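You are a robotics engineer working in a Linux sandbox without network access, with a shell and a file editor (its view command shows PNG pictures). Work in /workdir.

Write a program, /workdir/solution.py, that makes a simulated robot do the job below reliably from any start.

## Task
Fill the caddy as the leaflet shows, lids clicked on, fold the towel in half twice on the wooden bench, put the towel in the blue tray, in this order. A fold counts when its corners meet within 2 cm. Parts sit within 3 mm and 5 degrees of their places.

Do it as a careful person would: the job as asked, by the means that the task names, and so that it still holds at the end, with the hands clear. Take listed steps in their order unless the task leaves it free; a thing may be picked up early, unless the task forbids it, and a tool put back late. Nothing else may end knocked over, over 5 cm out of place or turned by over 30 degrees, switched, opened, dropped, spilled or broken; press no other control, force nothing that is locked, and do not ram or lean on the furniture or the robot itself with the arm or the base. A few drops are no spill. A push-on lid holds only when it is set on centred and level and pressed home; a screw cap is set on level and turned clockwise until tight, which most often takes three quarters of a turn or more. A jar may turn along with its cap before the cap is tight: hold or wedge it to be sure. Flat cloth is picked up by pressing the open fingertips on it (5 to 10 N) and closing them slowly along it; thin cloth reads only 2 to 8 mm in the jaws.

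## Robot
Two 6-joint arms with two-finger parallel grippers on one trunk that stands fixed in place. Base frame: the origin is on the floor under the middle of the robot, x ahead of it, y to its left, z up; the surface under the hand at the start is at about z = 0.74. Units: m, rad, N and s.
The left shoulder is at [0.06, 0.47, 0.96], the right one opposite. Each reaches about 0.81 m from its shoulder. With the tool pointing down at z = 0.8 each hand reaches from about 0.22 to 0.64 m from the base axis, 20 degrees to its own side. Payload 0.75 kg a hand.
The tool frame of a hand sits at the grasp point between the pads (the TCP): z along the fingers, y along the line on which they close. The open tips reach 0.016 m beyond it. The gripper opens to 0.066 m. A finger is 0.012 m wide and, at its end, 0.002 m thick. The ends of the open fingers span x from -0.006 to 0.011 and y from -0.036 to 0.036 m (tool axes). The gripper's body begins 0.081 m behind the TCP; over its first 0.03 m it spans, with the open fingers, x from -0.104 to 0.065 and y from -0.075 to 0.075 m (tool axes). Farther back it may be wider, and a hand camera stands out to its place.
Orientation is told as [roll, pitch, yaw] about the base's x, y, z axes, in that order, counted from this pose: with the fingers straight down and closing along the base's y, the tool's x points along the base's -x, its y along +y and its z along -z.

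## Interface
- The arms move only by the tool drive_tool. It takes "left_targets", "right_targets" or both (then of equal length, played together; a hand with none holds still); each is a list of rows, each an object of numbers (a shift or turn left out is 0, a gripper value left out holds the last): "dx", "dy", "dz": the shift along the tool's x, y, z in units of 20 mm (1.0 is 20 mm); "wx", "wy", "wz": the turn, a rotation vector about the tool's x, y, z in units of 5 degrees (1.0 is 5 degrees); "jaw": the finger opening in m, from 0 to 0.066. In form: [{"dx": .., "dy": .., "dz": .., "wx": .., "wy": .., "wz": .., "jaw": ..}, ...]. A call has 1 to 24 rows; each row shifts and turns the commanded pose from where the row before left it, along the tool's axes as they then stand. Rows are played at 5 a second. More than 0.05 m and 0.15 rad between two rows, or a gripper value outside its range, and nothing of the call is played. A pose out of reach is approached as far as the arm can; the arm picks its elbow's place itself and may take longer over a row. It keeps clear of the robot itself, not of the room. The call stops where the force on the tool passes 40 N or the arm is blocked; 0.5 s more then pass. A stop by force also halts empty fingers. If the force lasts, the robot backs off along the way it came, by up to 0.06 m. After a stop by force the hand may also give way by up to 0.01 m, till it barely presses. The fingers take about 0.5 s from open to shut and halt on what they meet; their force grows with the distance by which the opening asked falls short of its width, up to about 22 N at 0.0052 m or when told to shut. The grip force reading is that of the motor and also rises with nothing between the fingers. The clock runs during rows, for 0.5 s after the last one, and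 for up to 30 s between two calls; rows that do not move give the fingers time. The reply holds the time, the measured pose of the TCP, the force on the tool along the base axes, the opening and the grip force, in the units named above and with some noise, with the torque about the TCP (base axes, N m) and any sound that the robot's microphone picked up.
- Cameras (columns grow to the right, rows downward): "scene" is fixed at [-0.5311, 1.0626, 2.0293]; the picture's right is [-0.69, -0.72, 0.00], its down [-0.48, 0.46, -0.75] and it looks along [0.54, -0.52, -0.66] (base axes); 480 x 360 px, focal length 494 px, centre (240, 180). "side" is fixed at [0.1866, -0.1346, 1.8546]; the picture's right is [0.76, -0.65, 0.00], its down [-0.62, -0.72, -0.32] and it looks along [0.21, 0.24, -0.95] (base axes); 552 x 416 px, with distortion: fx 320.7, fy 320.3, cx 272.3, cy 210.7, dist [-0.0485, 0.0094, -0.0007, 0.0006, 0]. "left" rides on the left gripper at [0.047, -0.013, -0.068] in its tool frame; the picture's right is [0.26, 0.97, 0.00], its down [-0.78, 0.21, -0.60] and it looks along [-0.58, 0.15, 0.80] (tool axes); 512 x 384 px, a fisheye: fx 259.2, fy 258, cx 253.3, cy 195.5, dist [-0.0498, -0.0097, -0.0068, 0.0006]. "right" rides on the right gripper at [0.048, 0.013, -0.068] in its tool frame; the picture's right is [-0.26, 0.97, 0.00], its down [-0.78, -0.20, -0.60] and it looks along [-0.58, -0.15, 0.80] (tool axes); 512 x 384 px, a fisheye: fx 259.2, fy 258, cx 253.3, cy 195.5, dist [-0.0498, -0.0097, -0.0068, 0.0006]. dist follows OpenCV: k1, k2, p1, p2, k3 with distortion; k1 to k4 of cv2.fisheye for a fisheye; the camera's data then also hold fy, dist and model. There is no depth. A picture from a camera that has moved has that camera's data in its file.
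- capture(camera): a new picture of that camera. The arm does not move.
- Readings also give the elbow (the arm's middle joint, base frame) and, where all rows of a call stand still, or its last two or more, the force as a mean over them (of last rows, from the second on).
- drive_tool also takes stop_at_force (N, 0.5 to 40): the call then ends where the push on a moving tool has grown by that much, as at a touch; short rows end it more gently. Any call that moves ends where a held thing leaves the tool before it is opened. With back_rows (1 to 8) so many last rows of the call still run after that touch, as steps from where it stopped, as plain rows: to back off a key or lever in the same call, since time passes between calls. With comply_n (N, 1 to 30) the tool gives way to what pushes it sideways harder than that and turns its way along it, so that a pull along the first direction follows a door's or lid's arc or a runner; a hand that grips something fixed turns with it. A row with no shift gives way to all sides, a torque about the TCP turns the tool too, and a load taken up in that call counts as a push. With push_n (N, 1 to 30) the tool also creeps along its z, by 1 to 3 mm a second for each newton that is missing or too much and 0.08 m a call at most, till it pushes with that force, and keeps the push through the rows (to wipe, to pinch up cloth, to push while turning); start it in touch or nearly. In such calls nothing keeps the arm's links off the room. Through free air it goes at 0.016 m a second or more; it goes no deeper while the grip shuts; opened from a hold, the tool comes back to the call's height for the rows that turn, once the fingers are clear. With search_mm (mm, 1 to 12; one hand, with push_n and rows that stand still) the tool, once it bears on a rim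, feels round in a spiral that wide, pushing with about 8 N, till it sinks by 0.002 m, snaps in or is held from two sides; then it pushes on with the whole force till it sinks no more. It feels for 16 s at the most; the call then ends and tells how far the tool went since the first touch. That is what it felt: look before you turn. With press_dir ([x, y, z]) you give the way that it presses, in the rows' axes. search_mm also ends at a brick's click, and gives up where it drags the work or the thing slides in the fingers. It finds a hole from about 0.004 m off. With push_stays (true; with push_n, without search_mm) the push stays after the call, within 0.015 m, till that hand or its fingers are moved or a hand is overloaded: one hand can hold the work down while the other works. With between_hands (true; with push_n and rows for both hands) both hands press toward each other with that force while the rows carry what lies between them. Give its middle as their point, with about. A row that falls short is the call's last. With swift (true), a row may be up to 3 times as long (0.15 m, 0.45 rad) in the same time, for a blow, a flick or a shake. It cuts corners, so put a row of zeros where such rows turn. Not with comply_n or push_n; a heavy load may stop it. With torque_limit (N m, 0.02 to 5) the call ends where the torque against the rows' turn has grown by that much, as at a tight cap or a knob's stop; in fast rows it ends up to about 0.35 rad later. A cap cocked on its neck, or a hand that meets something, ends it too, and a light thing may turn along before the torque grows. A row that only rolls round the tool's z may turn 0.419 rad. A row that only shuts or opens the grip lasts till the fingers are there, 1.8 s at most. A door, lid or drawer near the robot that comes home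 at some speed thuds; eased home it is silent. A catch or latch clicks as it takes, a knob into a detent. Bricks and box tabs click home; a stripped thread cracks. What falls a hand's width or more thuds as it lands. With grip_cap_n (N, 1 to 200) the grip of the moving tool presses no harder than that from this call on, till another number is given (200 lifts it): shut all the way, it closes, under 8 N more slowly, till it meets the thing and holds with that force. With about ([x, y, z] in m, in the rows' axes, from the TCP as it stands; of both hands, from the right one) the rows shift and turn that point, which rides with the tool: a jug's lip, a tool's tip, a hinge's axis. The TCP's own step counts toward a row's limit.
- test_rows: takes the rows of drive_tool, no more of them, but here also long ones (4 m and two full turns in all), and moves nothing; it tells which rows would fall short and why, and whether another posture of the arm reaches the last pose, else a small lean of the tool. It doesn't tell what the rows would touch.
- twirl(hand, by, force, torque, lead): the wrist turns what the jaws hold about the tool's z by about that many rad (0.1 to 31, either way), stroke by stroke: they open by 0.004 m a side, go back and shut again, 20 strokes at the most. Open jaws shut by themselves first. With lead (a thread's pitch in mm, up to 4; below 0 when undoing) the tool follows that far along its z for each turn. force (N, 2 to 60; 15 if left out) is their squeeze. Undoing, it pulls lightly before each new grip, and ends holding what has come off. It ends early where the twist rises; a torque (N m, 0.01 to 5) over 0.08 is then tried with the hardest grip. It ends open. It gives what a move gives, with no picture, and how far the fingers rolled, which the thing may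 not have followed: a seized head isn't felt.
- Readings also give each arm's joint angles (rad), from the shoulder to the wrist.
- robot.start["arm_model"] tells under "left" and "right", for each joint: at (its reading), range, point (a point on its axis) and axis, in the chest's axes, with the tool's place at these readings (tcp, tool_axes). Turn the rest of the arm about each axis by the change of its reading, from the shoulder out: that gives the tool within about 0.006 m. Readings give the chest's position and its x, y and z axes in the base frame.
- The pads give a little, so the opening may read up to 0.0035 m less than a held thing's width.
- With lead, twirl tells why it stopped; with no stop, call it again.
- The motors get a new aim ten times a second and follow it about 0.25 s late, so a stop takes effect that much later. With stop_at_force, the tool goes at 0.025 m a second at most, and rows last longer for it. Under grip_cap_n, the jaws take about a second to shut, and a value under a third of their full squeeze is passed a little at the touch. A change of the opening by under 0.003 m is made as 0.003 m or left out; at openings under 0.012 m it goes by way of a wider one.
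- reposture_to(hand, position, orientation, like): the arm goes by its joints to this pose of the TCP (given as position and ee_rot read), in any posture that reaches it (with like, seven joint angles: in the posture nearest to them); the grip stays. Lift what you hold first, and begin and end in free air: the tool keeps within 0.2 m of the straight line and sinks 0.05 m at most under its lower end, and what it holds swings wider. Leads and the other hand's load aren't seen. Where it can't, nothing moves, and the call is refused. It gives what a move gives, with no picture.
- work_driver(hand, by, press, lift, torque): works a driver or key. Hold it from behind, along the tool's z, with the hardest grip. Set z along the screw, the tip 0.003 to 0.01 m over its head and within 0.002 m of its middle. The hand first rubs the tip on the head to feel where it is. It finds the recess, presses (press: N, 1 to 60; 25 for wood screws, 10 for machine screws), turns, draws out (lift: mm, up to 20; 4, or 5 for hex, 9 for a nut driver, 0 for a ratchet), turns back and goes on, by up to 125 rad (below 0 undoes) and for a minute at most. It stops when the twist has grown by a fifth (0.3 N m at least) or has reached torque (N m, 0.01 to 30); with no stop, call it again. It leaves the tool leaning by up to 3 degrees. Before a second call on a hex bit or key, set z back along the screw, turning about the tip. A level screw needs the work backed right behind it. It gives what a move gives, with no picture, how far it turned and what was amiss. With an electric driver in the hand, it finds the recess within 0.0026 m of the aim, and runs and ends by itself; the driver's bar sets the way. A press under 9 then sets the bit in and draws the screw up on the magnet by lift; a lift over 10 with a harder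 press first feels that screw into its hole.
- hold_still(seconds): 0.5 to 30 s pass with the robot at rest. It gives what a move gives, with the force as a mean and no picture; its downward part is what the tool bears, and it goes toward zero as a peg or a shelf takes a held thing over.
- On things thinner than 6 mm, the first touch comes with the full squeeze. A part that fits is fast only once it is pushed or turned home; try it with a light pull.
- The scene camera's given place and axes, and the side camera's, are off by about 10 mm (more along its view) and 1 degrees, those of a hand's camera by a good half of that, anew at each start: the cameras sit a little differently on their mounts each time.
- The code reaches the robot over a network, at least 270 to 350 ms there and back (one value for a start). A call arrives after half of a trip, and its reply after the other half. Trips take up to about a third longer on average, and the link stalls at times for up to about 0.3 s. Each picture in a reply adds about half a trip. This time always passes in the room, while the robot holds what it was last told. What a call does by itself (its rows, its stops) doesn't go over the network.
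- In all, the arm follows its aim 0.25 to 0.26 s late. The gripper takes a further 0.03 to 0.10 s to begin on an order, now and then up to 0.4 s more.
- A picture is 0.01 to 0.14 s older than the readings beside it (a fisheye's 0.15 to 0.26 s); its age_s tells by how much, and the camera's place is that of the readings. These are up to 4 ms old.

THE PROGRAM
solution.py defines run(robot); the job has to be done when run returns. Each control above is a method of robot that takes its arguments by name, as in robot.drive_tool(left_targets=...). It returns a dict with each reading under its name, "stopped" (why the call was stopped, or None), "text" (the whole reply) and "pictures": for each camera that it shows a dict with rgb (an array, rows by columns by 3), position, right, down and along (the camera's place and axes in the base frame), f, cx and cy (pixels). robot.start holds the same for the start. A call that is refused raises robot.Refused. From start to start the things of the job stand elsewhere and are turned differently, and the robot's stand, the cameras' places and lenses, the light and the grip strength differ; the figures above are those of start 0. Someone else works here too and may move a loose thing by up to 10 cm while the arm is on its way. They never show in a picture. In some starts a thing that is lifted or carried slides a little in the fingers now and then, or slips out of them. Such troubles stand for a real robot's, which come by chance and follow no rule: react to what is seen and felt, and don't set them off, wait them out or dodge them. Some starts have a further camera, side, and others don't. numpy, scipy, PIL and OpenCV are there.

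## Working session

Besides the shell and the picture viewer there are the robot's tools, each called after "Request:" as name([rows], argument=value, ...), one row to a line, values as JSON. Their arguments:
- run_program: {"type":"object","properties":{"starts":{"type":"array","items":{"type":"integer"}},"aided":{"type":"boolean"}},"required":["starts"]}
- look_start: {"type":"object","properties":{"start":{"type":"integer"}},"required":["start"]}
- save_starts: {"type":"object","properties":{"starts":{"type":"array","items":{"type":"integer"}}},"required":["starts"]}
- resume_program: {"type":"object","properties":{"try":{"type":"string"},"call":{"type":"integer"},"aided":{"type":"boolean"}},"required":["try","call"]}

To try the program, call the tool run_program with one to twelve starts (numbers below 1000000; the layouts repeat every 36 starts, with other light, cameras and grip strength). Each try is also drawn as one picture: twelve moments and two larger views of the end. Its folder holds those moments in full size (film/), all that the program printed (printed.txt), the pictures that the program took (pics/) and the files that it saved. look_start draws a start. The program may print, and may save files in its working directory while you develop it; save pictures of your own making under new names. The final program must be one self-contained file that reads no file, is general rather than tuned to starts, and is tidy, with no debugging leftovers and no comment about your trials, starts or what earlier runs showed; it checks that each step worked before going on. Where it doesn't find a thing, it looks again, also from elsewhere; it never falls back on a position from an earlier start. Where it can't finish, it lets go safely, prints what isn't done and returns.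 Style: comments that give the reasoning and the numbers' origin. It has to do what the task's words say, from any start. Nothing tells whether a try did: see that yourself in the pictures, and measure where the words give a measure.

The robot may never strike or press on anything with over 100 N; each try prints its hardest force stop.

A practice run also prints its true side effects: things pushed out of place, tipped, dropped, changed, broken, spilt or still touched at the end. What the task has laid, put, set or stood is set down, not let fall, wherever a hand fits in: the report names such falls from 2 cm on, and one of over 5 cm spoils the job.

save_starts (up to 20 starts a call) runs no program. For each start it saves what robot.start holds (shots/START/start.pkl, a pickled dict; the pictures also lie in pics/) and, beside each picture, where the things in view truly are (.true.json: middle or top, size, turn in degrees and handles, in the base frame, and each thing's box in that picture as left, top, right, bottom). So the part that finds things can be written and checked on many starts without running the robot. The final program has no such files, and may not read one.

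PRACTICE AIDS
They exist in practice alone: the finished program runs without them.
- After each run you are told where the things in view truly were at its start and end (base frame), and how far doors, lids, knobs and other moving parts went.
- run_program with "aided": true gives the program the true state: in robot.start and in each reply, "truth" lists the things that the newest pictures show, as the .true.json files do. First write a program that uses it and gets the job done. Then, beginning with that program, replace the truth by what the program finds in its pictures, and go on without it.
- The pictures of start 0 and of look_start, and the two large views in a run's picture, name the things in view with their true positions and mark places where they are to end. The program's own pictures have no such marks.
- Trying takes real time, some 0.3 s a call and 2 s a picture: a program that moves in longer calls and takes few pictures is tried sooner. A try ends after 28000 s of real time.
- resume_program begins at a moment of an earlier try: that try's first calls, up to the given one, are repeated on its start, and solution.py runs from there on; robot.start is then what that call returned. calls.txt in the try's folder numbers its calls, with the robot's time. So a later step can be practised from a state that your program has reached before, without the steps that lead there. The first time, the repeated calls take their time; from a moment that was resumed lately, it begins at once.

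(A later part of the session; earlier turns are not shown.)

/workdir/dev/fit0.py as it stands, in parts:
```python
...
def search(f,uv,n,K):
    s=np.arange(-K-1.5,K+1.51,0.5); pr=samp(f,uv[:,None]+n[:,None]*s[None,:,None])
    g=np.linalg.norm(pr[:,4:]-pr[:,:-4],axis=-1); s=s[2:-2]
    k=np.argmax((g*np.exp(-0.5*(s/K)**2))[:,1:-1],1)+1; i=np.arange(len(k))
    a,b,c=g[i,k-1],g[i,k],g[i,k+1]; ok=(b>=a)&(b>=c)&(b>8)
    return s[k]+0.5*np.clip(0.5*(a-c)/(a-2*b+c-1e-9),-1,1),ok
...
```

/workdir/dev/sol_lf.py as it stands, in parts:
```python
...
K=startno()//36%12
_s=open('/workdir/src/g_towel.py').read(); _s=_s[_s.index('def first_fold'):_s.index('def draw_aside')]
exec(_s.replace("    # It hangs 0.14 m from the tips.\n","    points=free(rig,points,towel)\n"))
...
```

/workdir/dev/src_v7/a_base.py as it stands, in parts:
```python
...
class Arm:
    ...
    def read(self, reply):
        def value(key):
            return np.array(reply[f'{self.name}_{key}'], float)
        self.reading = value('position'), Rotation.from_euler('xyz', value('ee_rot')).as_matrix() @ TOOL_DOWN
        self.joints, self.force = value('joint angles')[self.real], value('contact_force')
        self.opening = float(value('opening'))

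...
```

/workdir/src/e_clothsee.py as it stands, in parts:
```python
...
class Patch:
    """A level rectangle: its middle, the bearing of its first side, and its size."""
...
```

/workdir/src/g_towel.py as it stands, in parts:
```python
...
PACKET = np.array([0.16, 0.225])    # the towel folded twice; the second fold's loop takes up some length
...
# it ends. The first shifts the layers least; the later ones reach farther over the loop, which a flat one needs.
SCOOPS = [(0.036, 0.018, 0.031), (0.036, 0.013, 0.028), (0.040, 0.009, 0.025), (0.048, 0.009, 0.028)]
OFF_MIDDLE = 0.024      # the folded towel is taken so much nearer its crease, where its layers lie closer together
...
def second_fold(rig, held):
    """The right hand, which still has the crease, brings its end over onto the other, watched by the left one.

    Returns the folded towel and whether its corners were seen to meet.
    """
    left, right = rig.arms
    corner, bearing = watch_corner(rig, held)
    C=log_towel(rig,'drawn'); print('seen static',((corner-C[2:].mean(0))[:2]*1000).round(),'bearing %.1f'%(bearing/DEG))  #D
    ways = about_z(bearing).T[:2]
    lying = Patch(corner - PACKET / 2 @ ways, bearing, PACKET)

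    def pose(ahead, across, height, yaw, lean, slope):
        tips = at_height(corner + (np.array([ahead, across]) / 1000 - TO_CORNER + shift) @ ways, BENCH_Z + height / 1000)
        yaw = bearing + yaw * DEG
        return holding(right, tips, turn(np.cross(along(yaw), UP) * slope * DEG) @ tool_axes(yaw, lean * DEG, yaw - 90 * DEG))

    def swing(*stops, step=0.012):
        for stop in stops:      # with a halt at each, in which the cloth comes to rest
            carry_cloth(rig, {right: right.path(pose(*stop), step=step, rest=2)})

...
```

```bash
cd /workdir; cat > dev/sc.py <<'EOF'
import sys,re,glob,numpy as np
R=[]
for d in sorted(glob.glob('/workdir/runs/*')):
    name=d.split('/')[-1]
    if not int(sys.argv[1])<=int(name[:3])<=int(sys.argv[2]): continue
    t=open(d+'/out.txt').read(); C={m[1]:np.array(eval(m[2])) for m in re.finditer(r'\] (.*) corners (\[\[.*\]\]) top (\S+)',t)}
    top={m[1]:round(float(m[3])*1000-740) for m in re.finditer(r'\] (.*) corners (\[\[.*\]\]) top (\S+)',t)}
    if 'across' not in C: continue
    rel=lambda k:(C[k]-C[k][3])[:3,:2]
    sh=(rel('across')-rel('fold 2'))[:,1]
    g=lambda k:re.findall(k+r' r p=\[(.*?)\] e=\[(.*?)\] eR=\[(.*?)\] F=\[(.*?)\] jaw=(\S+)',t)[-1]
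    a=[np.array(x.split(),float) for x in g('touch')]; b=[np.array(x.split(),float) for x in g('shut')]
    room=re.findall(r'scoop room (\S+) (\S+) (\S+)',t); v=re.search(r'VAR (.*)',t)
    R.append((sh[0],f"{name[-4:]} {v[1] if v else '':14} sh {sh} tilt {room[-1][1]} n{len(room)} end {float(room[-1][2])*1000:.0f} top {top['fold 2']} {top['shut']} | c2y-touch {C['touch'][2][1]-a[0][1]*1000:.0f} c0y {C['touch'][0][1]-C['touch'][2][1]} cx-touch {C['touch'][2][0]-a[0][0]*1000:.0f} e {a[1]} | shut e {b[1]} j {b[4][0]*1000:.1f} slid {(C['shut']-C['touch'])[3,:2]}"))
for r in sorted(R): print(r[1])
EOF
python dev/sc.py 88 89
```

```text
2082                sh [-30  -5  -4] tilt 30 n1 end -2 top 34 36 | c2y-touch 221 c0y -4 cx-touch 110 e [-0.4  0.1 -0.5] | shut e [ 1.5 -1.1  0.1] j 1.8 slid [ 3 10]
2076                sh [-20 -14  -7] tilt 30 n3 end -2 top 28 32 | c2y-touch 213 c0y 3 cx-touch 119 e [-0.5 -0.7 -0.2] | shut e [ 3.2 -1.1  5.4] j 3.8 slid [2 3]
2087                sh [-20  -6  -5] tilt 30 n1 end -0 top 36 26 | c2y-touch 224 c0y 1 cx-touch 115 e [-0.3 -0.7  0.4] | shut e [ 4.7 -0.8  4.4] j 3.5 slid [2 9]
2085                sh [-19 -15  -3] tilt 30 n1 end -1 top 32 32 | c2y-touch 228 c0y -1 cx-touch 111 e [0.6 0.3 0.1] | shut e [ 3.9 -2.8  2.9] j 5.3 slid [-1 10]
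2069 (0.015, 0.029) sh [-15 -15  -4] tilt 30 n1 end -3 top 30 32 | c2y-touch 228 c0y -3 cx-touch 100 e [ 1.   0.1 -0.1] | shut e [ 4.8 -1.7  2.3] j 4.7 slid [1 6]
2077                sh [-15 -12  -1] tilt 30 n1 end -0 top 27 25 | c2y-touch 229 c0y -5 cx-touch 106 e [0.1 0.8 0.1] | shut e [ 4.  -2.1  2. ] j 7.2 slid [ 1 10]
2075 (0.015, 0.029) sh [-14 -11  -3] tilt 30 n1 end -2 top 33 32 | c2y-touch 222 c0y -2 cx-touch 98 e [0.1 0.7 0. ] | shut e [ 4.1 -1.   3.3] j 5.8 slid [ 2 10]
2080                sh [-14 -12  -3] tilt 30 n4 end -0 top 34 35 | c2y-touch 192 c0y 2 cx-touch 141 e [0.6 0.2 0. ] | shut e [3.6 0.4 5.1] j 4.3 slid [2 6]
2068 (0.02, 0.032)  sh [-12 -13  -7] tilt 30 n1 end 4 top 33 27 | c2y-touch 233 c0y -7 cx-touch 106 e [1.2 0.3 0. ] | shut e [ 3.2 -2.   2. ] j 6.4 slid [ 1 10]
2065 (0.015, 0.029) sh [-11 -10  -7] tilt 30 n1 end 8 top 30 32 | c2y-touch 221 c0y -4 cx-touch 128 e [0.9 0.6 0.1] | shut e [ 5.2 -2.2  2.5] j 3.2 slid [1 3]
2070 (0.02, 0.032)  sh [-11 -10  -7] tilt 30 n4 end 2 top 32 28 | c2y-touch 209 c0y -4 cx-touch 131 e [-1.   0.1 -0.2] | shut e [ 4.8 -0.6  6.4] j 8.0 slid [4 6]
2073 (0.015, 0.029) sh [-11 -11  -1] tilt 30 n1 end 1 top 36 26 | c2y-touch 226 c0y 2 cx-touch 104 e [-0.3  1.   0.2] | shut e [ 1.9 -0.5  4.1] j 8.0 slid [3 8]
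2086                sh [-10  -2  -1] tilt 30 n2 end 1 top 37 36 | c2y-touch 211 c0y 10 cx-touch 118 e [0.3 0.1 0. ] | shut e [ 1.1 -0.1  0.6] j 1.8 slid [9 8]
2071 (0.015, 0.029) sh [-6 -1 -3] tilt 30 n1 end 2 top 36 44 | c2y-touch 229 c0y 0 cx-touch 100 e [2.1 0.1 0.2] | shut e [6.7 1.3 5.1] j 3.7 slid [2 9]
2067 (0.015, 0.029) sh [-4 -2  0] tilt 30 n1 end 2 top 36 34 | c2y-touch 208 c0y 5 cx-touch 128 e [-1.1 -1.4 -0.5] | shut e [ 2.8 -1.2  2.8] j 5.0 slid [2 7]
2083                sh [0 3 1] tilt 30 n1 end -3 top 30 30 | c2y-touch 227 c0y 2 cx-touch 115 e [0.4 0.4 0.4] | shut e [ 1.7 -0.5  1.3] j 3.3 slid [ 5 15]
2064 (0.02, 0.032)  sh [ 1  0 -2] tilt 30 n1 end -8 top 39 34 | c2y-touch 226 c0y 1 cx-touch 111 e [-0.2 -0.1  0. ] | shut e [ 3.5 -2.7  3.1] j 4.3 slid [1 8]
2066 (0.02, 0.032)  sh [1 3 0] tilt 30 n1 end 2 top 43 38 | c2y-touch 224 c0y -2 cx-touch 120 e [ 1.4  0.1 -0.1] | shut e [ 5.6 -1.2  6.2] j 3.7 slid [ 2 10]
2078                sh [2 4 1] tilt 30 n1 end -1 top 36 29 | c2y-touch 226 c0y 0 cx-touch 108 e [ 0.8 -1.7  0. ] | shut e [ 3.4 -1.3  5.9] j 3.5 slid [3 9]
2084                sh [2 3 0] tilt 30 n1 end 5 top 38 30 | c2y-touch 236 c0y 1 cx-touch 100 e [ 1.3 -1.9  0. ] | shut e [ 8.4 -1.3  6.3] j 3.3 slid [ 1 10]
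2074 (0.02, 0.032)  sh [ 4  1 -1] tilt 30 n1 end 3 top 34 35 | c2y-touch 230 c0y -6 cx-touch 107 e [ 2.2 -1.3 -0.3] | shut e [ 1.6 -3.6  0.5] j 4.5 slid [1 3]
2079                sh [4 0 0] tilt 30 n1 end 3 top 33 33 | c2y-touch 222 c0y -1 cx-touch 116 e [ 0.9 -0.2  0. ] | shut e [ 2.1 -0.5  2.6] j 4.7 slid [1 6]
2081                sh [4 1 0] tilt 30 n1 end -2 top 47 38 | c2y-touch 223 c0y -6 cx-touch 107 e [ 0.7 -0.4 -0.5] | shut e [ 2.  -1.5  2.6] j 4.5 slid [-1  6]
2072 (0.02, 0.032)  sh [5 5 1] tilt 30 n1 end 7 top 32 36 | c2y-touch 223 c0y -3 cx-touch 126 e [-0.4 -2.3 -0.1] | shut e [ 3.9 -2.9  1. ] j 3.2 slid [ 3 13]
```

```bash
cd /workdir; ls -lt dev | head -80; ls; cat dev/gp.py
```

```text
total 88620
-rw-r--r-- 1 agent agent     1236 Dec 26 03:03 sc.py
-rw-r--r-- 1 agent agent        1 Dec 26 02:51 var.py
-rw-r--r-- 1 agent agent      834 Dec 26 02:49 f1c.py
-rw-r--r-- 1 agent agent     1325 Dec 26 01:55 lg.py
-rw-r--r-- 1 agent agent        2 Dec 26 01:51 queue.json
-rw-r--r-- 1 agent agent      415 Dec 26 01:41 laid.py
-rw-r--r-- 1 agent agent     1247 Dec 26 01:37 gp.py
-rw-r--r-- 1 agent agent     3869 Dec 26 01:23 x.py
-rw-r--r-- 1 agent agent      837 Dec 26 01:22 ty.py
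drwxr-xr-x 2 agent agent     4096 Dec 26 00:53 src_v7
-rw-r--r-- 1 agent agent   101910 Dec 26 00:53 build_v7.py
-rw-r--r-- 1 agent agent      865 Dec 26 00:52 rm.py
-rw-r--r-- 1 agent agent      539 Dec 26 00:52 f1s.py
-rw-r--r-- 1 agent agent     1301 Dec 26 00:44 sol_lf.py
-rw-r--r-- 1 agent agent     1302 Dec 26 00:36 fe.py
drwxr-xr-x 2 agent agent     4096 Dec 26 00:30 src_v6
-rw-r--r-- 1 agent agent      805 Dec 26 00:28 lf.py
-rw-r--r-- 1 agent agent      968 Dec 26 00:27 ac.py
-rw-r--r-- 1 agent agent     1099 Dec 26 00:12 wv2.py
-rw-r--r-- 1 agent agent     2214 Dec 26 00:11 wv.py
-rw-r--r-- 1 agent agent      628 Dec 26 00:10 lv.py
-rw-r--r-- 1 agent agent      691 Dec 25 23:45 in2.py
-rw-r--r-- 1 agent agent      753 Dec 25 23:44 in1.py
-rw-r--r-- 1 agent agent     1011 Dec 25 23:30 st.py
-rw-r--r-- 1 agent agent 30321551 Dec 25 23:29 en.pkl
-rw-r--r-- 1 agent agent     1122 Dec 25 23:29 en.py
-rw-r--r-- 1 agent agent    16553 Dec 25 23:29 g_pinned.py
-rw-r--r-- 1 agent agent     1533 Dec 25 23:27 pn.py
drwxr-xr-x 2 agent agent     4096 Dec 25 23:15 src_v5
-rw-r--r-- 1 agent agent      374 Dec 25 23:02 tv2.py
-rw-r--r-- 1 agent agent     1589 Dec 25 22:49 sol_tr.py
-rw-r--r-- 1 agent agent     1625 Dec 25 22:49 res.py
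-rw-r--r-- 1 agent agent 55453062 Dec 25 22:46 sc2.pkl
-rw-r--r-- 1 agent agent     1574 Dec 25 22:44 sc2.py
-rw-r--r-- 1 agent agent     1040 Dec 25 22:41 tr.py
-rw-r--r-- 1 agent agent      671 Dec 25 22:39 tr2.py
-rw-r--r-- 1 agent agent      345 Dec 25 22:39 rel.py
-rw-r--r-- 1 agent agent  3851330 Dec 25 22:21 tint.pkl
-rw-r--r-- 1 agent agent     1257 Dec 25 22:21 tint.py
drwxr-xr-x 2 agent agent     4096 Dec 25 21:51 src_v4
-rw-r--r-- 1 agent agent      567 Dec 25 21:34 e3.py
-rw-r--r-- 1 agent agent      796 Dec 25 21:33 addviews.py
-rw-r--r-- 1 agent agent      735 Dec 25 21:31 sw.py
-rw-r--r-- 1 agent agent      563 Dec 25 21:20 sol_tw.py
-rw-r--r-- 1 agent agent     1588 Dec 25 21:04 pk.py
drwxr-xr-x 2 agent agent     4096 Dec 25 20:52 src_v3
-rw-r--r-- 1 agent agent    10621 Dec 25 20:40 sol_peel.py
-rw-r--r-- 1 agent agent     1495 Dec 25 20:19 replay.py
-rw-r--r-- 1 agent agent     3689 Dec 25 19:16 sol_flip.py
-rw-r--r-- 1 agent agent      556 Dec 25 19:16 hv.py
-rw-r--r-- 1 agent agent     2796 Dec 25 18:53 sol_pin.py
-rw-r--r-- 1 agent agent      760 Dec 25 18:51 rl.py
-rw-r--r-- 1 agent agent     3495 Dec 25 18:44 sol_rel.py
-rw-r--r-- 1 agent agent     1031 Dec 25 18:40 ep.py
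-rw-r--r-- 1 agent agent     2540 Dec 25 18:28 sol_one.py
-rw-r--r-- 1 agent agent      642 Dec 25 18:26 dl.py
-rw-r--r-- 1 agent agent     4100 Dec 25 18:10 sol_mid.py
-rw-r--r-- 1 agent agent     3408 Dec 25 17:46 sol_stat.py
-rw-r--r-- 1 agent agent     1010 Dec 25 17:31 sol_probe2.py
drwxr-xr-x 2 agent agent     4096 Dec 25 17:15 src_v2
-rw-r--r-- 1 agent agent     1038 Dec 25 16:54 sol_towel.py
-rw-r--r-- 1 agent agent     1643 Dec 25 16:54 e2.py
-rw-r--r-- 1 agent agent     1053 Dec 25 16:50 q25.py
-rw-r--r-- 1 agent agent      820 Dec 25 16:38 e1.py
-rw-r--r-- 1 agent agent      772 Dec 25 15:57 q24.py
-rw-r--r-- 1 agent agent     1083 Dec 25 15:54 tv.py
-rw-r--r-- 1 agent agent      454 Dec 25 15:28 q23.py
-rw-r--r-- 1 agent agent     1377 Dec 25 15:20 q12.py
-rwxr-xr-x 1 agent agent      497 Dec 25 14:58 ps.sh
-rw-r--r-- 1 agent agent     1655 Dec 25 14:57 q10.py
-rw-r--r-- 1 agent agent      125 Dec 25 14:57 sol_all.py
-rw-r--r-- 1 agent agent      358 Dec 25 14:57 build.py
-rw-r--r-- 1 agent agent     1039 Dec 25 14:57 rp.py
-rw-r--r-- 1 agent agent      472 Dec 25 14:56 ed.py
-rw-r--r-- 1 agent agent     1399 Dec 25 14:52 q22.py
drwxr-xr-x 2 agent agent     4096 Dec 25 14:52 src_v1
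-rw-r--r-- 1 agent agent     1012 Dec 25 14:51 q21.py
-rw-r--r-- 1 agent agent      552 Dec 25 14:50 q20.py
-rw-r--r-- 1 agent agent      863 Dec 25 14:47 sol_probe.py
__pycache__
dev
pics
runs
shots
solution.py
src
start0
tab.py
view
import sys,re,glob,os,numpy as np
R=[]
for d in sorted(glob.glob('/workdir/runs/*')):
    name=d.split('/')[-1]
    if not int(sys.argv[1])<=int(name[:3])<=int(sys.argv[2]) or not os.path.exists(d+'/out.txt'): continue
    t=open(d+'/out.txt').read(); C={m[1]:(np.array(eval(m[2])),float(m[3])) for m in re.finditer(r'\] (.*) corners (\[\[.*\]\]) top (\S+)',t)}
    if 'in tray' not in C: continue
    sh=re.findall(r'(touch|shut) r p=\[(.*?)\] e=\[(.*?)\].*F=\[(.*?)\] jaw=(\S+)',t); v=lambda s:np.array(s.split(),float)
    a,b=C['fold 2'][0],C['in tray'][0]; r=((b-b[3])-(a-a[3]))[:3,:2]; m=a[:,:2].mean(0)
    br=re.search(r'bearing (\S+)',t)
    p0,p=v(sh[-2][1])*1000,v(sh[-1][1])*1000; j=float(re.findall(r'four jaw (\S+)',t)[-1])*1000; end=float(re.findall(r'scoop room \S+ \S+ (\S+)',t)[-1])*1000
    R.append((r[0,1],f"{name.replace('start','')} n{len(sh)//2} shift {r[0,1]:3d} {r[1,1]:3d} {r[2,1]:3d} x {r[0,0]-r[1,0]:3d} | hand {(p[:2]-m).round()} z {p0[2]-740:.0f} {p[2]-740:.0f} jaw {float(sh[-1][4])*1000:.1f} {j:.1f} top {C['fold 2'][1]*1000-740:.0f} c0-c3 {(a[0]-a[3])[:2]} c0-c1 {(a[0]-a[1])[:2]} br {br and br[1]} end {end:.0f} Fz {v(sh[-1][3])[2]:.0f} {(re.findall('VAR (.*)',t) or [''])[0]}"))
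for r in sorted(R): print(r[1])
```

```bash
cd /workdir; cat > dev/bs.py <<'EOF'
import sys,re,glob,numpy as np
def S(c): return max(np.linalg.norm(a-b) for a in c for b in c)
R=[]
for d in sorted(glob.glob('/workdir/runs/*')):
    name=d.split('/')[-1]
    if not int(sys.argv[1])<=int(name[:3])<=int(sys.argv[2]): continue
    try: t=open(d+'/out.txt').read()
    except: continue
    C={m[1]:np.array(eval(m[2]),float) for m in re.finditer(r'\] (.*) corners (\[\[.*\]\]) top (\S+)',t)}
    if 'fold 2' in C: R.append((name,C))
for k in ('fold 2','in tray'):
  for by in (0,2,4,6):
    for bx in (0,):
        v=sorted(round(S(C[k]+np.array([[bx,by,0]]*2+[[0,0,0]]*2))) for n,C in R if k in C and (k=='fold 2' or int(n[:3])>=88))
        print(k,bx,by,v[-24:])
EOF
python dev/bs.py 81 89
```

```text
fold 2 0 0 [11, 12, 12, 12, 12, 12, 12, 12, 13, 13, 13, 13, 13, 13, 14, 15, 16, 17, 18, 22, 25, 37, 42, 77]
fold 2 0 2 [13, 13, 14, 14, 14, 14, 14, 14, 14, 14, 14, 14, 14, 15, 15, 16, 17, 18, 19, 22, 26, 37, 43, 77]
fold 2 0 4 [15, 15, 15, 15, 16, 16, 16, 16, 16, 16, 16, 16, 16, 16, 16, 17, 19, 19, 20, 22, 28, 37, 44, 77]
fold 2 0 6 [17, 17, 17, 17, 17, 17, 18, 18, 18, 18, 18, 18, 18, 18, 18, 18, 20, 21, 22, 22, 29, 38, 44, 77]
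in tray 0 0 [7, 8, 9, 9, 10, 10, 12, 13, 13, 13, 13, 14, 14, 15, 16, 17, 17, 19, 21, 23, 26, 30, 43, 72]
in tray 0 2 [8, 9, 9, 9, 10, 11, 12, 14, 14, 14, 15, 15, 15, 15, 15, 15, 17, 19, 21, 21, 26, 30, 42, 72]
in tray 0 4 [8, 8, 9, 9, 11, 12, 13, 13, 13, 13, 14, 16, 16, 17, 17, 17, 17, 19, 19, 21, 26, 30, 42, 72]
in tray 0 6 [7, 8, 9, 10, 11, 11, 12, 13, 14, 15, 15, 17, 17, 18, 18, 18, 19, 19, 19, 21, 26, 30, 41, 72]
```

```bash
cd /workdir; python - <<'EOF'
p='src/g_towel.py'; s=open(p).read()
def rep(a,b):
    global s
    assert s.count(a)==1,(s.count(a),a); s=s.replace(a,b)
rep("[(0.036, 0.018, 0.031), (0.036, 0.013, 0.028), (0.040, 0.009, 0.025), (0.048, 0.009, 0.028)]","[(0.036, 0.015, 0.029), (0.036, 0.012, 0.027), (0.040, 0.009, 0.025), (0.048, 0.009, 0.028)]")
rep("""    lying = Patch(corner - PACKET / 2 @ ways, bearing, PACKET)
""","""    lying = Patch(corner - PACKET / 2 @ ways, bearing, PACKET)
    corner = corner + ways[1] * 0.003       # on its way to the tray the top half falls back by about 10 mm
""")
open(p,'w').write(s)
EOF
echo "BEYOND['right']=(-0.002,-0.004)[startno()%2]; print('VAR',BEYOND['right'])" > dev/var.py
```

```text
(no output)
```

Request:
run_program(starts=[2088,2089,2090,2091,2092,2093,2094,2095,2096,2097,2098,2099], aided=true)

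```text
start 2088: the program ran to its end; ended at 162 s after 68 calls; force stops 0; side effects: none; picture: runs/090_start2088/film.png
truly, at the start (base frame, m): topping caddy middle [0.378, 0.372, 0.755], turned -93.0 degrees; syrup bottle middle [0.579, 0.334, 0.799], turned -173.0 degrees; oil bottle middle [0.547, 0.628, 0.799], turned -78.0 degrees; sugar shaker middle [0.42, 0.554, 0.772], turned -99.0 degrees; cocoa shaker middle [0.645, 0.557, 0.772], turned 7.0 degrees; bottle lid middle [0.398, 0.484, 0.757], turned -155.0 degrees; bottle lid middle [0.356, 0.554, 0.757], turned 43.0 degrees; shaker lid middle [0.754, 0.345, 0.747], turned -170.0 degrees; shaker lid middle [0.609, 0.406, 0.747], turned -11.0 degrees; towel middle [0.452, 0.054, 0.741], its own corners [[0.286, -0.179, 0.741], [0.604, -0.183, 0.741], [0.611, 0.279, 0.741], [0.294, 0.282, 0.743]], 100% lying open; wooden bench top [0.56, 0.05, 0.74], turned -90.0 degrees; blue tray top [0.415, -0.315, 0.745], turned -90.0 degrees; blue tray middle [0.415, -0.315, 0.755], turned -90.0 degrees; topping set leaflet middle [0.769, 0.044, 0.873], turned -84.0 degrees
truly, at the end (base frame, m): topping caddy middle [0.378, 0.372, 0.755], turned -93.0 degrees; syrup bottle middle [0.579, 0.334, 0.799], turned -173.0 degrees; oil bottle middle [0.547, 0.628, 0.799], turned -78.0 degrees; sugar shaker middle [0.42, 0.554, 0.772], turned -99.0 degrees; cocoa shaker middle [0.645, 0.557, 0.772], turned 7.0 degrees; bottle lid middle [0.398, 0.484, 0.757], turned -155.0 degrees; bottle lid middle [0.356, 0.554, 0.757], turned 43.0 degrees; shaker lid middle [0.754, 0.345, 0.747], turned -170.0 degrees; shaker lid middle [0.609, 0.406, 0.747], turned -11.0 degrees; towel middle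 [0.395, -0.337, 0.754], its own corners [[0.462, -0.233, 0.751], [0.453, -0.226, 0.751], [0.46, -0.229, 0.747], [0.461, -0.233, 0.746]], 22% lying open; wooden bench top [0.56, 0.05, 0.74], turned -90.0 degrees; blue tray top [0.415, -0.315, 0.745], turned -90.0 degrees; blue tray middle [0.415, -0.315, 0.755], turned -90.0 degrees

start 2089: the program ran to its end; ended at 153 s after 68 calls; force stops 0; side effects: none; picture: runs/090_start2089/film.png
truly, at the start (base frame, m): topping caddy middle [0.336, 0.405, 0.755], turned -89.0 degrees; syrup bottle middle [0.757, 0.385, 0.799], turned -43.0 degrees; oil bottle middle [0.587, 0.401, 0.799], turned 126.0 degrees; sugar shaker middle [0.555, 0.505, 0.772], turned 92.0 degrees; cocoa shaker middle [0.484, 0.4, 0.772], turned -149.0 degrees; bottle lid middle [0.525, 0.315, 0.757], turned 18.0 degrees; bottle lid middle [0.649, 0.578, 0.757], turned 133.0 degrees; shaker lid middle [0.278, 0.556, 0.747], turned -27.0 degrees; shaker lid middle [0.446, 0.489, 0.747], turned 150.0 degrees; towel middle [0.452, 0.054, 0.741], its own corners [[0.286, -0.179, 0.741], [0.604, -0.183, 0.741], [0.611, 0.279, 0.741], [0.294, 0.282, 0.743]], 100% lying open; wooden bench top [0.56, 0.05, 0.74], turned -90.0 degrees; blue tray top [0.415, -0.315, 0.745], turned -90.0 degrees; blue tray middle [0.415, -0.315, 0.755], turned -90.0 degrees; topping set leaflet middle [0.749, 0.013, 0.873], turned -94.0 degrees
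truly, at the end (base frame, m): topping caddy middle [0.336, 0.405, 0.755], turned -89.0 degrees; syrup bottle middle [0.757, 0.385, 0.799], turned -43.0 degrees; oil bottle middle [0.587, 0.401, 0.799], turned 126.0 degrees; sugar shaker middle [0.555, 0.505, 0.772], turned 92.0 degrees; cocoa shaker middle [0.484, 0.4, 0.772], turned -149.0 degrees; bottle lid middle [0.525, 0.315, 0.757], turned 18.0 degrees; bottle lid middle [0.649, 0.578, 0.757], turned 133.0 degrees; shaker lid middle [0.278, 0.556, 0.747], turned -27.0 degrees; shaker lid middle [0.446, 0.489, 0.747], turned 150.0 degrees; towel middle [0.401, -0.337, 0.753], its own corners [[0.471, -0.228, 0.752], [0.461, -0.225, 0.751], [0.456, -0.228, 0.748], [0.459, -0.237, 0.746]], 23% lying open; wooden bench top [0.56, 0.05, 0.74], turned -90.0 degrees; blue tray top [0.415, -0.315, 0.745], turned -90.0 degrees; blue tray middle [0.415, -0.315, 0.755], turned -90.0 degrees

start 2090: the program ran to its end; ended at 158 s after 68 calls; force stops 0; side effects: none; picture: runs/090_start2090/film.png
truly, at the start (base frame, m): topping caddy middle [0.423, 0.366, 0.755], turned -88.0 degrees; syrup bottle middle [0.606, 0.498, 0.799], turned -50.0 degrees; oil bottle middle [0.54, 0.392, 0.799], turned 175.0 degrees; sugar shaker middle [0.693, 0.428, 0.772], turned 12.0 degrees; cocoa shaker middle [0.63, 0.382, 0.772], turned 100.0 degrees; bottle lid middle [0.324, 0.53, 0.757], turned -134.0 degrees; bottle lid middle [0.423, 0.567, 0.757], turned 80.0 degrees; shaker lid middle [0.526, 0.542, 0.747], turned 5.0 degrees; shaker lid middle [0.57, 0.312, 0.747], turned -76.0 degrees; towel middle [0.452, 0.054, 0.741], its own corners [[0.286, -0.179, 0.741], [0.604, -0.183, 0.741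], [0.611, 0.279, 0.741], [0.294, 0.282, 0.743]], 100% lying open; wooden bench top [0.56, 0.05, 0.74], turned -90.0 degrees; blue tray top [0.415, -0.315, 0.745], turned -90.0 degrees; blue tray middle [0.415, -0.315, 0.755], turned -90.0 degrees
truly, at the end (base frame, m): topping caddy middle [0.423, 0.366, 0.755], turned -88.0 degrees; syrup bottle middle [0.606, 0.498, 0.799], turned -50.0 degrees; oil bottle middle [0.54, 0.392, 0.799], turned 175.0 degrees; sugar shaker middle [0.693, 0.428, 0.772], turned 12.0 degrees; cocoa shaker middle [0.63, 0.382, 0.772], turned 100.0 degrees; bottle lid middle [0.324, 0.53, 0.757], turned -134.0 degrees; bottle lid middle [0.423, 0.567, 0.757], turned 80.0 degrees; shaker lid middle [0.526, 0.542, 0.747], turned 5.0 degrees; shaker lid middle [0.57, 0.312, 0.747], turned -76.0 degrees; towel middle [0.388, -0.337, 0.752], its own corners [[0.431, -0.225, 0.754], [0.425, -0.219, 0.754], [0.426, -0.212, 0.754], [0.432, -0.214, 0.746]], 24% lying open; wooden bench top [0.56, 0.05, 0.74], turned -90.0 degrees; blue tray top [0.415, -0.315, 0.745], turned -90.0 degrees; blue tray middle [0.415, -0.315, 0.755], turned -90.0 degrees

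start 2091: the program ran to its end; ended at 154 s after 68 calls; force stops 0; side effects: none; picture: runs/090_start2091/film.png
truly, at the start (base frame, m): topping caddy middle [0.272, 0.323, 0.755], turned -91.0 degrees; syrup bottle middle [0.478, 0.332, 0.799], turned 111.0 degrees; oil bottle middle [0.569, 0.428, 0.799], turned 66.0 degrees; sugar shaker middle [0.389, 0.399, 0.772], turned 84.0 degrees; cocoa shaker middle [0.486, 0.532, 0.772], turned -131.0 degrees; bottle lid middle [0.453, 0.456, 0.757], turned 95.0 degrees; bottle lid middle [0.381, 0.471, 0.757], turned 12.0 degrees; shaker lid middle [0.383, 0.283, 0.747], turned -26.0 degrees; shaker lid middle [0.645, 0.349, 0.747], turned -134.0 degrees; towel middle [0.402, 0.004, 0.741], its own corners [[0.236, -0.229, 0.741], [0.554, -0.233, 0.741], [0.561, 0.229, 0.741], [0.244, 0.232, 0.743]], 100% lying open; wooden bench top [0.51, 0.0, 0.74], turned -90.0 degrees; blue tray top [0.365, -0.365, 0.745], turned -90.0 degrees; topping set leaflet middle [0.728, 0.064, 0.873], turned -96.0 degrees; blue tray middle [0.365, -0.365, 0.755], turned -90.0 degrees
truly, at the end (base frame, m): topping caddy middle [0.272, 0.323, 0.755], turned -91.0 degrees; syrup bottle middle [0.478, 0.332, 0.799], turned 111.0 degrees; oil bottle middle [0.569, 0.428, 0.799], turned 66.0 degrees; sugar shaker middle [0.389, 0.399, 0.772], turned 84.0 degrees; cocoa shaker middle [0.486, 0.532, 0.772], turned -131.0 degrees; bottle lid middle [0.453, 0.456, 0.757], turned 95.0 degrees; bottle lid middle [0.381, 0.471, 0.757], turned 12.0 degrees; shaker lid middle [0.383, 0.283, 0.747], turned -26.0 degrees; shaker lid middle [0.645, 0.349, 0.747], turned -134.0 degrees; towel middle [0.336,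 -0.391, 0.754], its own corners [[0.383, -0.28, 0.752], [0.382, -0.277, 0.75], [0.388, -0.273, 0.748], [0.388, -0.274, 0.746]], 23% lying open; wooden bench top [0.51, 0.0, 0.74], turned -90.0 degrees; blue tray top [0.365, -0.365, 0.745], turned -90.0 degrees; blue tray middle [0.365, -0.365, 0.755], turned -90.0 degrees

start 2092: the program ran to its end; ended at 151 s after 68 calls; force stops 0; side effects: none; picture: runs/090_start2092/film.png
truly, at the start (base frame, m): topping caddy middle [0.308, 0.408, 0.755], turned -85.0 degrees; syrup bottle middle [0.538, 0.469, 0.799], turned 88.0 degrees; oil bottle middle [0.344, 0.547, 0.799], turned 67.0 degrees; sugar shaker middle [0.419, 0.569, 0.772], turned -48.0 degrees; cocoa shaker middle [0.753, 0.49, 0.772], turned -7.0 degrees; bottle lid middle [0.438, 0.406, 0.757], turned -171.0 degrees; bottle lid middle [0.62, 0.515, 0.757], turned -66.0 degrees; shaker lid middle [0.526, 0.317, 0.747], turned -124.0 degrees; shaker lid middle [0.595, 0.349, 0.747], turned 77.0 degrees; towel middle [0.41, 0.055, 0.741], its own corners [[0.234, -0.171, 0.741], [0.551, -0.188, 0.741], [0.579, 0.273, 0.741], [0.262, 0.29, 0.743]], 100% lying open; wooden bench top [0.56, 0.05, 0.74], turned -90.0 degrees; blue tray top [0.415, -0.315, 0.745], turned -90.0 degrees; blue tray middle [0.415, -0.315, 0.755], turned -90.0 degrees
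truly, at the end (base frame, m): topping caddy middle [0.308, 0.408, 0.755], turned -85.0 degrees; syrup bottle middle [0.538, 0.469, 0.799], turned 88.0 degrees; oil bottle middle [0.344, 0.547, 0.799], turned 67.0 degrees; sugar shaker middle [0.419, 0.569, 0.772], turned -48.0 degrees; cocoa shaker middle [0.753, 0.49, 0.772], turned -7.0 degrees; bottle lid middle [0.438, 0.406, 0.757], turned -171.0 degrees; bottle lid middle [0.62, 0.515, 0.757], turned -66.0 degrees; shaker lid middle [0.526, 0.317, 0.747], turned -124.0 degrees; shaker lid middle [0.595, 0.349, 0.747], turned 77.0 degrees; towel middle [0.383, -0.338, 0.754], its own corners [[0.447, -0.238, 0.75], [0.432, -0.224, 0.753], [0.429, -0.224, 0.747], [0.432, -0.229, 0.746]], 22% lying open; wooden bench top [0.56, 0.05, 0.74], turned -90.0 degrees; blue tray top [0.415, -0.315, 0.745], turned -90.0 degrees; blue tray middle [0.415, -0.315, 0.755], turned -90.0 degrees

start 2093: the program ran to its end; ended at 181 s after 83 calls; force stops 0; side effects: none; picture: runs/090_start2093/film.png
truly, at the start (base frame, m): topping caddy middle [0.326, 0.36, 0.755], turned -92.0 degrees; syrup bottle middle [0.797, 0.372, 0.799], turned -175.0 degrees; oil bottle middle [0.639, 0.44, 0.799], turned 38.0 degrees; sugar shaker middle [0.67, 0.339, 0.772], turned 57.0 degrees; cocoa shaker middle [0.341, 0.502, 0.772], turned 148.0 degrees; bottle lid middle [0.447, 0.574, 0.757], turned -73.0 degrees; bottle lid middle [0.655, 0.53, 0.757], turned 168.0 degrees; shaker lid middle [0.504, 0.312, 0.747], turned 3.0 degrees; shaker lid middle [0.553, 0.389, 0.747], turned 26.0 degrees; towel middle [0.402, 0.053, 0.741], its own corners [[0.232, -0.177, 0.741], [0.55, -0.186, 0.741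], [0.565, 0.275, 0.741], [0.248, 0.284, 0.743]], 100% lying open; wooden bench top [0.56, 0.05, 0.74], turned -90.0 degrees; blue tray top [0.415, -0.315, 0.745], turned -90.0 degrees; blue tray middle [0.415, -0.315, 0.755], turned -90.0 degrees
truly, at the end (base frame, m): topping caddy middle [0.326, 0.36, 0.755], turned -92.0 degrees; syrup bottle middle [0.797, 0.372, 0.799], turned -175.0 degrees; oil bottle middle [0.639, 0.44, 0.799], turned 38.0 degrees; sugar shaker middle [0.67, 0.339, 0.772], turned 57.0 degrees; cocoa shaker middle [0.341, 0.502, 0.772], turned 148.0 degrees; bottle lid middle [0.447, 0.574, 0.757], turned -73.0 degrees; bottle lid middle [0.655, 0.53, 0.757], turned 168.0 degrees; shaker lid middle [0.504, 0.312, 0.747], turned 3.0 degrees; shaker lid middle [0.553, 0.389, 0.747], turned 26.0 degrees; towel middle [0.371, -0.339, 0.754], its own corners [[0.419, -0.231, 0.751], [0.407, -0.222, 0.752], [0.415, -0.221, 0.748], [0.419, -0.225, 0.746]], 22% lying open; wooden bench top [0.56, 0.05, 0.74], turned -90.0 degrees; blue tray top [0.415, -0.315, 0.745], turned -90.0 degrees; blue tray middle [0.415, -0.315, 0.755], turned -90.0 degrees

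start 2094: the program ran to its end; ended at 209 s after 98 calls; force stops 0; side effects: none; picture: runs/090_start2094/film.png
truly, at the start (base frame, m): topping caddy middle [0.337, 0.37, 0.755], turned -92.0 degrees; syrup bottle middle [0.439, 0.573, 0.799], turned 39.0 degrees; oil bottle middle [0.773, 0.398, 0.799], turned -78.0 degrees; sugar shaker middle [0.636, 0.378, 0.772], turned 166.0 degrees; cocoa shaker middle [0.462, 0.465, 0.772], turned -72.0 degrees; bottle lid middle [0.442, 0.341, 0.757], turned 148.0 degrees; bottle lid middle [0.468, 0.402, 0.757], turned -90.0 degrees; shaker lid middle [0.526, 0.35, 0.747], turned -95.0 degrees; shaker lid middle [0.64, 0.475, 0.747], turned -62.0 degrees; towel middle [0.452, 0.054, 0.741], its own corners [[0.286, -0.179, 0.741], [0.604, -0.183, 0.741], [0.611, 0.279, 0.741], [0.294, 0.282, 0.743]], 100% lying open; wooden bench top [0.56, 0.05, 0.74], turned -90.0 degrees; blue tray top [0.415, -0.315, 0.745], turned -90.0 degrees; blue tray middle [0.415, -0.315, 0.755], turned -90.0 degrees
truly, at the end (base frame, m): topping caddy middle [0.337, 0.37, 0.755], turned -92.0 degrees; syrup bottle middle [0.439, 0.573, 0.799], turned 39.0 degrees; oil bottle middle [0.773, 0.398, 0.799], turned -78.0 degrees; sugar shaker middle [0.636, 0.378, 0.772], turned 166.0 degrees; cocoa shaker middle [0.462, 0.465, 0.772], turned -72.0 degrees; bottle lid middle [0.442, 0.341, 0.757], turned 148.0 degrees; bottle lid middle [0.468, 0.402, 0.757], turned -90.0 degrees; shaker lid middle [0.526, 0.35, 0.747], turned -95.0 degrees; shaker lid middle [0.64, 0.475, 0.747], turned -62.0 degrees; towel middle [0.37, -0.335, 0.752], its own corners [[0.408, -0.222, 0.754], [0.396, -0.212, 0.756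], [0.406, -0.212, 0.759], [0.411, -0.212, 0.75]], 23% lying open; wooden bench top [0.56, 0.05, 0.74], turned -90.0 degrees; blue tray top [0.415, -0.315, 0.745], turned -90.0 degrees; blue tray middle [0.415, -0.315, 0.755], turned -90.0 degrees

start 2095: the program ran to its end; ended at 167 s after 83 calls; force stops 0; side effects: none; picture: runs/090_start2095/film.png
truly, at the start (base frame, m): topping caddy middle [0.368, 0.35, 0.755], turned -89.0 degrees; syrup bottle middle [0.695, 0.237, 0.799], turned 51.0 degrees; oil bottle middle [0.442, 0.468, 0.799], turned 106.0 degrees; sugar shaker middle [0.619, 0.446, 0.772], turned 172.0 degrees; cocoa shaker middle [0.533, 0.55, 0.772], turned -130.0 degrees; bottle lid middle [0.517, 0.3, 0.757], turned 62.0 degrees; bottle lid middle [0.556, 0.364, 0.757], turned 12.0 degrees; shaker lid middle [0.601, 0.284, 0.747], turned -30.0 degrees; shaker lid middle [0.609, 0.561, 0.747], turned 74.0 degrees; towel middle [0.532, -0.008, 0.741], its own corners [[0.365, -0.24, 0.741], [0.682, -0.246, 0.741], [0.692, 0.216, 0.741], [0.375, 0.221, 0.743]], 100% lying open; wooden bench top [0.61, 0.0, 0.74], turned -90.0 degrees; blue tray top [0.465, -0.365, 0.745], turned -90.0 degrees
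truly, at the end (base frame, m): topping caddy middle [0.368, 0.35, 0.755], turned -89.0 degrees; syrup bottle middle [0.695, 0.237, 0.799], turned 51.0 degrees; oil bottle middle [0.442, 0.468, 0.799], turned 106.0 degrees; sugar shaker middle [0.619, 0.446, 0.772], turned 172.0 degrees; cocoa shaker middle [0.533, 0.55, 0.772], turned -130.0 degrees; bottle lid middle [0.517, 0.3, 0.757], turned 62.0 degrees; bottle lid middle [0.556, 0.364, 0.757], turned 12.0 degrees; shaker lid middle [0.601, 0.284, 0.747], turned -30.0 degrees; shaker lid middle [0.609, 0.561, 0.747], turned 74.0 degrees; towel middle [0.433, -0.386, 0.755], its own corners [[0.493, -0.278, 0.75], [0.479, -0.27, 0.752], [0.479, -0.271, 0.747], [0.483, -0.278, 0.746]], 22% lying open; wooden bench top [0.61, 0.0, 0.74], turned -90.0 degrees; blue tray top [0.465, -0.365, 0.745], turned -90.0 degrees; blue tray middle [0.465, -0.365, 0.755], turned -90.0 degrees

start 2096: the program ran to its end; ended at 158 s after 68 calls; force stops 0; side effects: none; picture: runs/090_start2096/film.png
truly, at the start (base frame, m): topping caddy middle [0.323, 0.341, 0.755], turned -92.0 degrees; syrup bottle middle [0.457, 0.288, 0.799], turned -13.0 degrees; oil bottle middle [0.354, 0.463, 0.799], turned 172.0 degrees; sugar shaker middle [0.677, 0.442, 0.772], turned -91.0 degrees; cocoa shaker middle [0.67, 0.264, 0.772], turned -142.0 degrees; bottle lid middle [0.579, 0.365, 0.757], turned 149.0 degrees; bottle lid middle [0.54, 0.428, 0.757], turned -177.0 degrees; shaker lid middle [0.598, 0.258, 0.747], turned -77.0 degrees; shaker lid middle [0.526, 0.294, 0.747], turned -20.0 degrees; towel middle [0.442, -0.055, 0.741], its own corners [[0.281, -0.292, 0.741], [0.599, -0.289, 0.741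], [0.596, 0.173, 0.741], [0.279, 0.17, 0.743]], 100% lying open; wooden bench top [0.56, -0.05, 0.74], turned -90.0 degrees; blue tray top [0.415, -0.415, 0.745], turned -90.0 degrees; topping set leaflet middle [0.755, -0.025, 0.873], turned -90.0 degrees
truly, at the end (base frame, m): topping caddy middle [0.323, 0.341, 0.755], turned -92.0 degrees; syrup bottle middle [0.457, 0.288, 0.799], turned -13.0 degrees; oil bottle middle [0.354, 0.463, 0.799], turned 172.0 degrees; sugar shaker middle [0.677, 0.442, 0.772], turned -91.0 degrees; cocoa shaker middle [0.67, 0.264, 0.772], turned -142.0 degrees; bottle lid middle [0.579, 0.365, 0.757], turned 149.0 degrees; bottle lid middle [0.54, 0.428, 0.757], turned -177.0 degrees; shaker lid middle [0.598, 0.258, 0.747], turned -77.0 degrees; shaker lid middle [0.526, 0.294, 0.747], turned -20.0 degrees; towel middle [0.384, -0.44, 0.754], its own corners [[0.428, -0.33, 0.754], [0.434, -0.331, 0.749], [0.43, -0.32, 0.747], [0.434, -0.325, 0.746]], 23% lying open; wooden bench top [0.56, -0.05, 0.74], turned -90.0 degrees; blue tray top [0.415, -0.415, 0.745], turned -90.0 degrees; blue tray middle [0.415, -0.415, 0.755], turned -90.0 degrees

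start 2097: the program ran to its end; ended at 152 s after 68 calls; force stops 0; side effects: none; picture: runs/090_start2097/film.png
truly, at the start (base frame, m): topping caddy middle [0.35, 0.377, 0.755], turned -94.0 degrees; syrup bottle middle [0.649, 0.343, 0.799], turned -70.0 degrees; oil bottle middle [0.756, 0.324, 0.799], turned 28.0 degrees; sugar shaker middle [0.663, 0.493, 0.772], turned 134.0 degrees; cocoa shaker middle [0.56, 0.347, 0.772], turned -120.0 degrees; bottle lid middle [0.509, 0.447, 0.757], turned -65.0 degrees; bottle lid middle [0.38, 0.505, 0.757], turned 33.0 degrees; shaker lid middle [0.573, 0.502, 0.747], turned 99.0 degrees; shaker lid middle [0.669, 0.417, 0.747], turned 65.0 degrees; towel middle [0.412, 0.053, 0.741], its own corners [[0.262, -0.191, 0.741], [0.579, -0.173, 0.741], [0.556, 0.288, 0.741], [0.239, 0.27, 0.743]], 100% lying open; wooden bench top [0.56, 0.05, 0.74], turned -90.0 degrees; blue tray top [0.415, -0.315, 0.745], turned -90.0 degrees; blue tray middle [0.415, -0.315, 0.755], turned -90.0 degrees
truly, at the end (base frame, m): topping caddy middle [0.35, 0.377, 0.755], turned -94.0 degrees; syrup bottle middle [0.649, 0.343, 0.799], turned -70.0 degrees; oil bottle middle [0.756, 0.324, 0.799], turned 28.0 degrees; sugar shaker middle [0.663, 0.493, 0.772], turned 134.0 degrees; cocoa shaker middle [0.56, 0.347, 0.772], turned -120.0 degrees; bottle lid middle [0.509, 0.447, 0.757], turned -65.0 degrees; bottle lid middle [0.38, 0.505, 0.757], turned 33.0 degrees; shaker lid middle [0.573, 0.502, 0.747], turned 99.0 degrees; shaker lid middle [0.669, 0.417, 0.747], turned 65.0 degrees; towel middle [0.401, -0.339, 0.753], its own corners [[0.469, -0.231, 0.751], [0.466, -0.229, 0.75],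 [0.466, -0.234, 0.748], [0.467, -0.239, 0.746]], 22% lying open; wooden bench top [0.56, 0.05, 0.74], turned -90.0 degrees; blue tray top [0.415, -0.315, 0.745], turned -90.0 degrees; blue tray middle [0.415, -0.315, 0.755], turned -90.0 degrees

start 2098: the program ran to its end; ended at 214 s after 98 calls; force stops 0; side effects: none; picture: runs/090_start2098/film.png
truly, at the start (base frame, m): topping caddy middle [0.344, 0.381, 0.755], turned -89.0 degrees; syrup bottle middle [0.623, 0.553, 0.799], turned -117.0 degrees; oil bottle middle [0.527, 0.478, 0.799], turned -162.0 degrees; sugar shaker middle [0.756, 0.357, 0.772], turned -90.0 degrees; cocoa shaker middle [0.289, 0.494, 0.772], turned 179.0 degrees; bottle lid middle [0.462, 0.433, 0.757], turned 74.0 degrees; bottle lid middle [0.424, 0.561, 0.757], turned -68.0 degrees; shaker lid middle [0.623, 0.373, 0.747], turned -172.0 degrees; shaker lid middle [0.522, 0.362, 0.747], turned -49.0 degrees; towel middle [0.437, 0.049, 0.741], its own corners [[0.265, -0.18, 0.741], [0.582, -0.192, 0.741], [0.602, 0.269, 0.741], [0.286, 0.282, 0.743]], 100% lying open; wooden bench top [0.56, 0.05, 0.74], turned -90.0 degrees; blue tray top [0.415, -0.315, 0.745], turned -90.0 degrees; blue tray middle [0.415, -0.315, 0.755], turned -90.0 degrees; topping set leaflet middle [0.752, 0.073, 0.873], turned -93.0 degrees
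truly, at the end (base frame, m): topping caddy middle [0.344, 0.381, 0.755], turned -89.0 degrees; syrup bottle middle [0.623, 0.553, 0.799], turned -117.0 degrees; oil bottle middle [0.527, 0.478, 0.799], turned -162.0 degrees; sugar shaker middle [0.756, 0.357, 0.772], turned -90.0 degrees; cocoa shaker middle [0.289, 0.494, 0.772], turned 179.0 degrees; bottle lid middle [0.462, 0.433, 0.757], turned 74.0 degrees; bottle lid middle [0.424, 0.561, 0.757], turned -68.0 degrees; shaker lid middle [0.623, 0.373, 0.747], turned -172.0 degrees; shaker lid middle [0.522, 0.362, 0.747], turned -49.0 degrees; towel middle [0.383, -0.342, 0.753], its own corners [[0.443, -0.236, 0.75], [0.427, -0.222, 0.752], [0.429, -0.224, 0.748], [0.434, -0.23, 0.746]], 22% lying open; wooden bench top [0.56, 0.05, 0.74], turned -90.0 degrees; blue tray top [0.415, -0.315, 0.745], turned -90.0 degrees; blue tray middle [0.415, -0.315, 0.755], turned -90.0 degrees

start 2099: the program ran to its end; ended at 278 s after 126 calls; force stops 0; side effects: none; picture: runs/090_start2099/film.png
truly, at the start (base frame, m): topping caddy middle [0.333, 0.395, 0.755], turned -107.0 degrees; syrup bottle middle [0.571, 0.603, 0.799], turned 38.0 degrees; oil bottle middle [0.457, 0.571, 0.799], turned 133.0 degrees; sugar shaker middle [0.753, 0.38, 0.772], turned -169.0 degrees; cocoa shaker middle [0.62, 0.339, 0.772], turned 77.0 degrees; bottle lid middle [0.458, 0.346, 0.757], turned 145.0 degrees; bottle lid middle [0.357, 0.581, 0.757], turned 43.0 degrees; shaker lid middle [0.52, 0.402, 0.747], turned -9.0 degrees; shaker lid middle [0.547, 0.507, 0.747], turned -1.0 degrees; towel middle [0.422, 0.062, 0.741], its own corners [[0.271, -0.181, 0.741], [0.587, -0.165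, 0.741], [0.567, 0.296, 0.741], [0.251, 0.281, 0.743]], 100% lying open; wooden bench top [0.56, 0.05, 0.74], turned -90.0 degrees; blue tray top [0.415, -0.315, 0.745], turned -90.0 degrees; blue tray middle [0.415, -0.315, 0.755], turned -90.0 degrees
truly, at the end (base frame, m): topping caddy middle [0.333, 0.395, 0.755], turned -107.0 degrees; syrup bottle middle [0.571, 0.603, 0.799], turned 38.0 degrees; oil bottle middle [0.457, 0.571, 0.799], turned 133.0 degrees; sugar shaker middle [0.753, 0.38, 0.772], turned -169.0 degrees; cocoa shaker middle [0.62, 0.339, 0.772], turned 77.0 degrees; bottle lid middle [0.458, 0.346, 0.757], turned 145.0 degrees; bottle lid middle [0.357, 0.581, 0.757], turned 43.0 degrees; shaker lid middle [0.52, 0.402, 0.747], turned -9.0 degrees; shaker lid middle [0.547, 0.507, 0.747], turned -1.0 degrees; towel middle [0.399, -0.331, 0.753], its own corners [[0.455, -0.212, 0.752], [0.472, -0.273, 0.752], [0.448, -0.212, 0.749], [0.454, -0.224, 0.746]], 24% lying open; wooden bench top [0.56, 0.05, 0.74], turned -90.0 degrees; blue tray top [0.415, -0.315, 0.745], turned -90.0 degrees; blue tray middle [0.415, -0.315, 0.755], turned -90.0 degrees
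```

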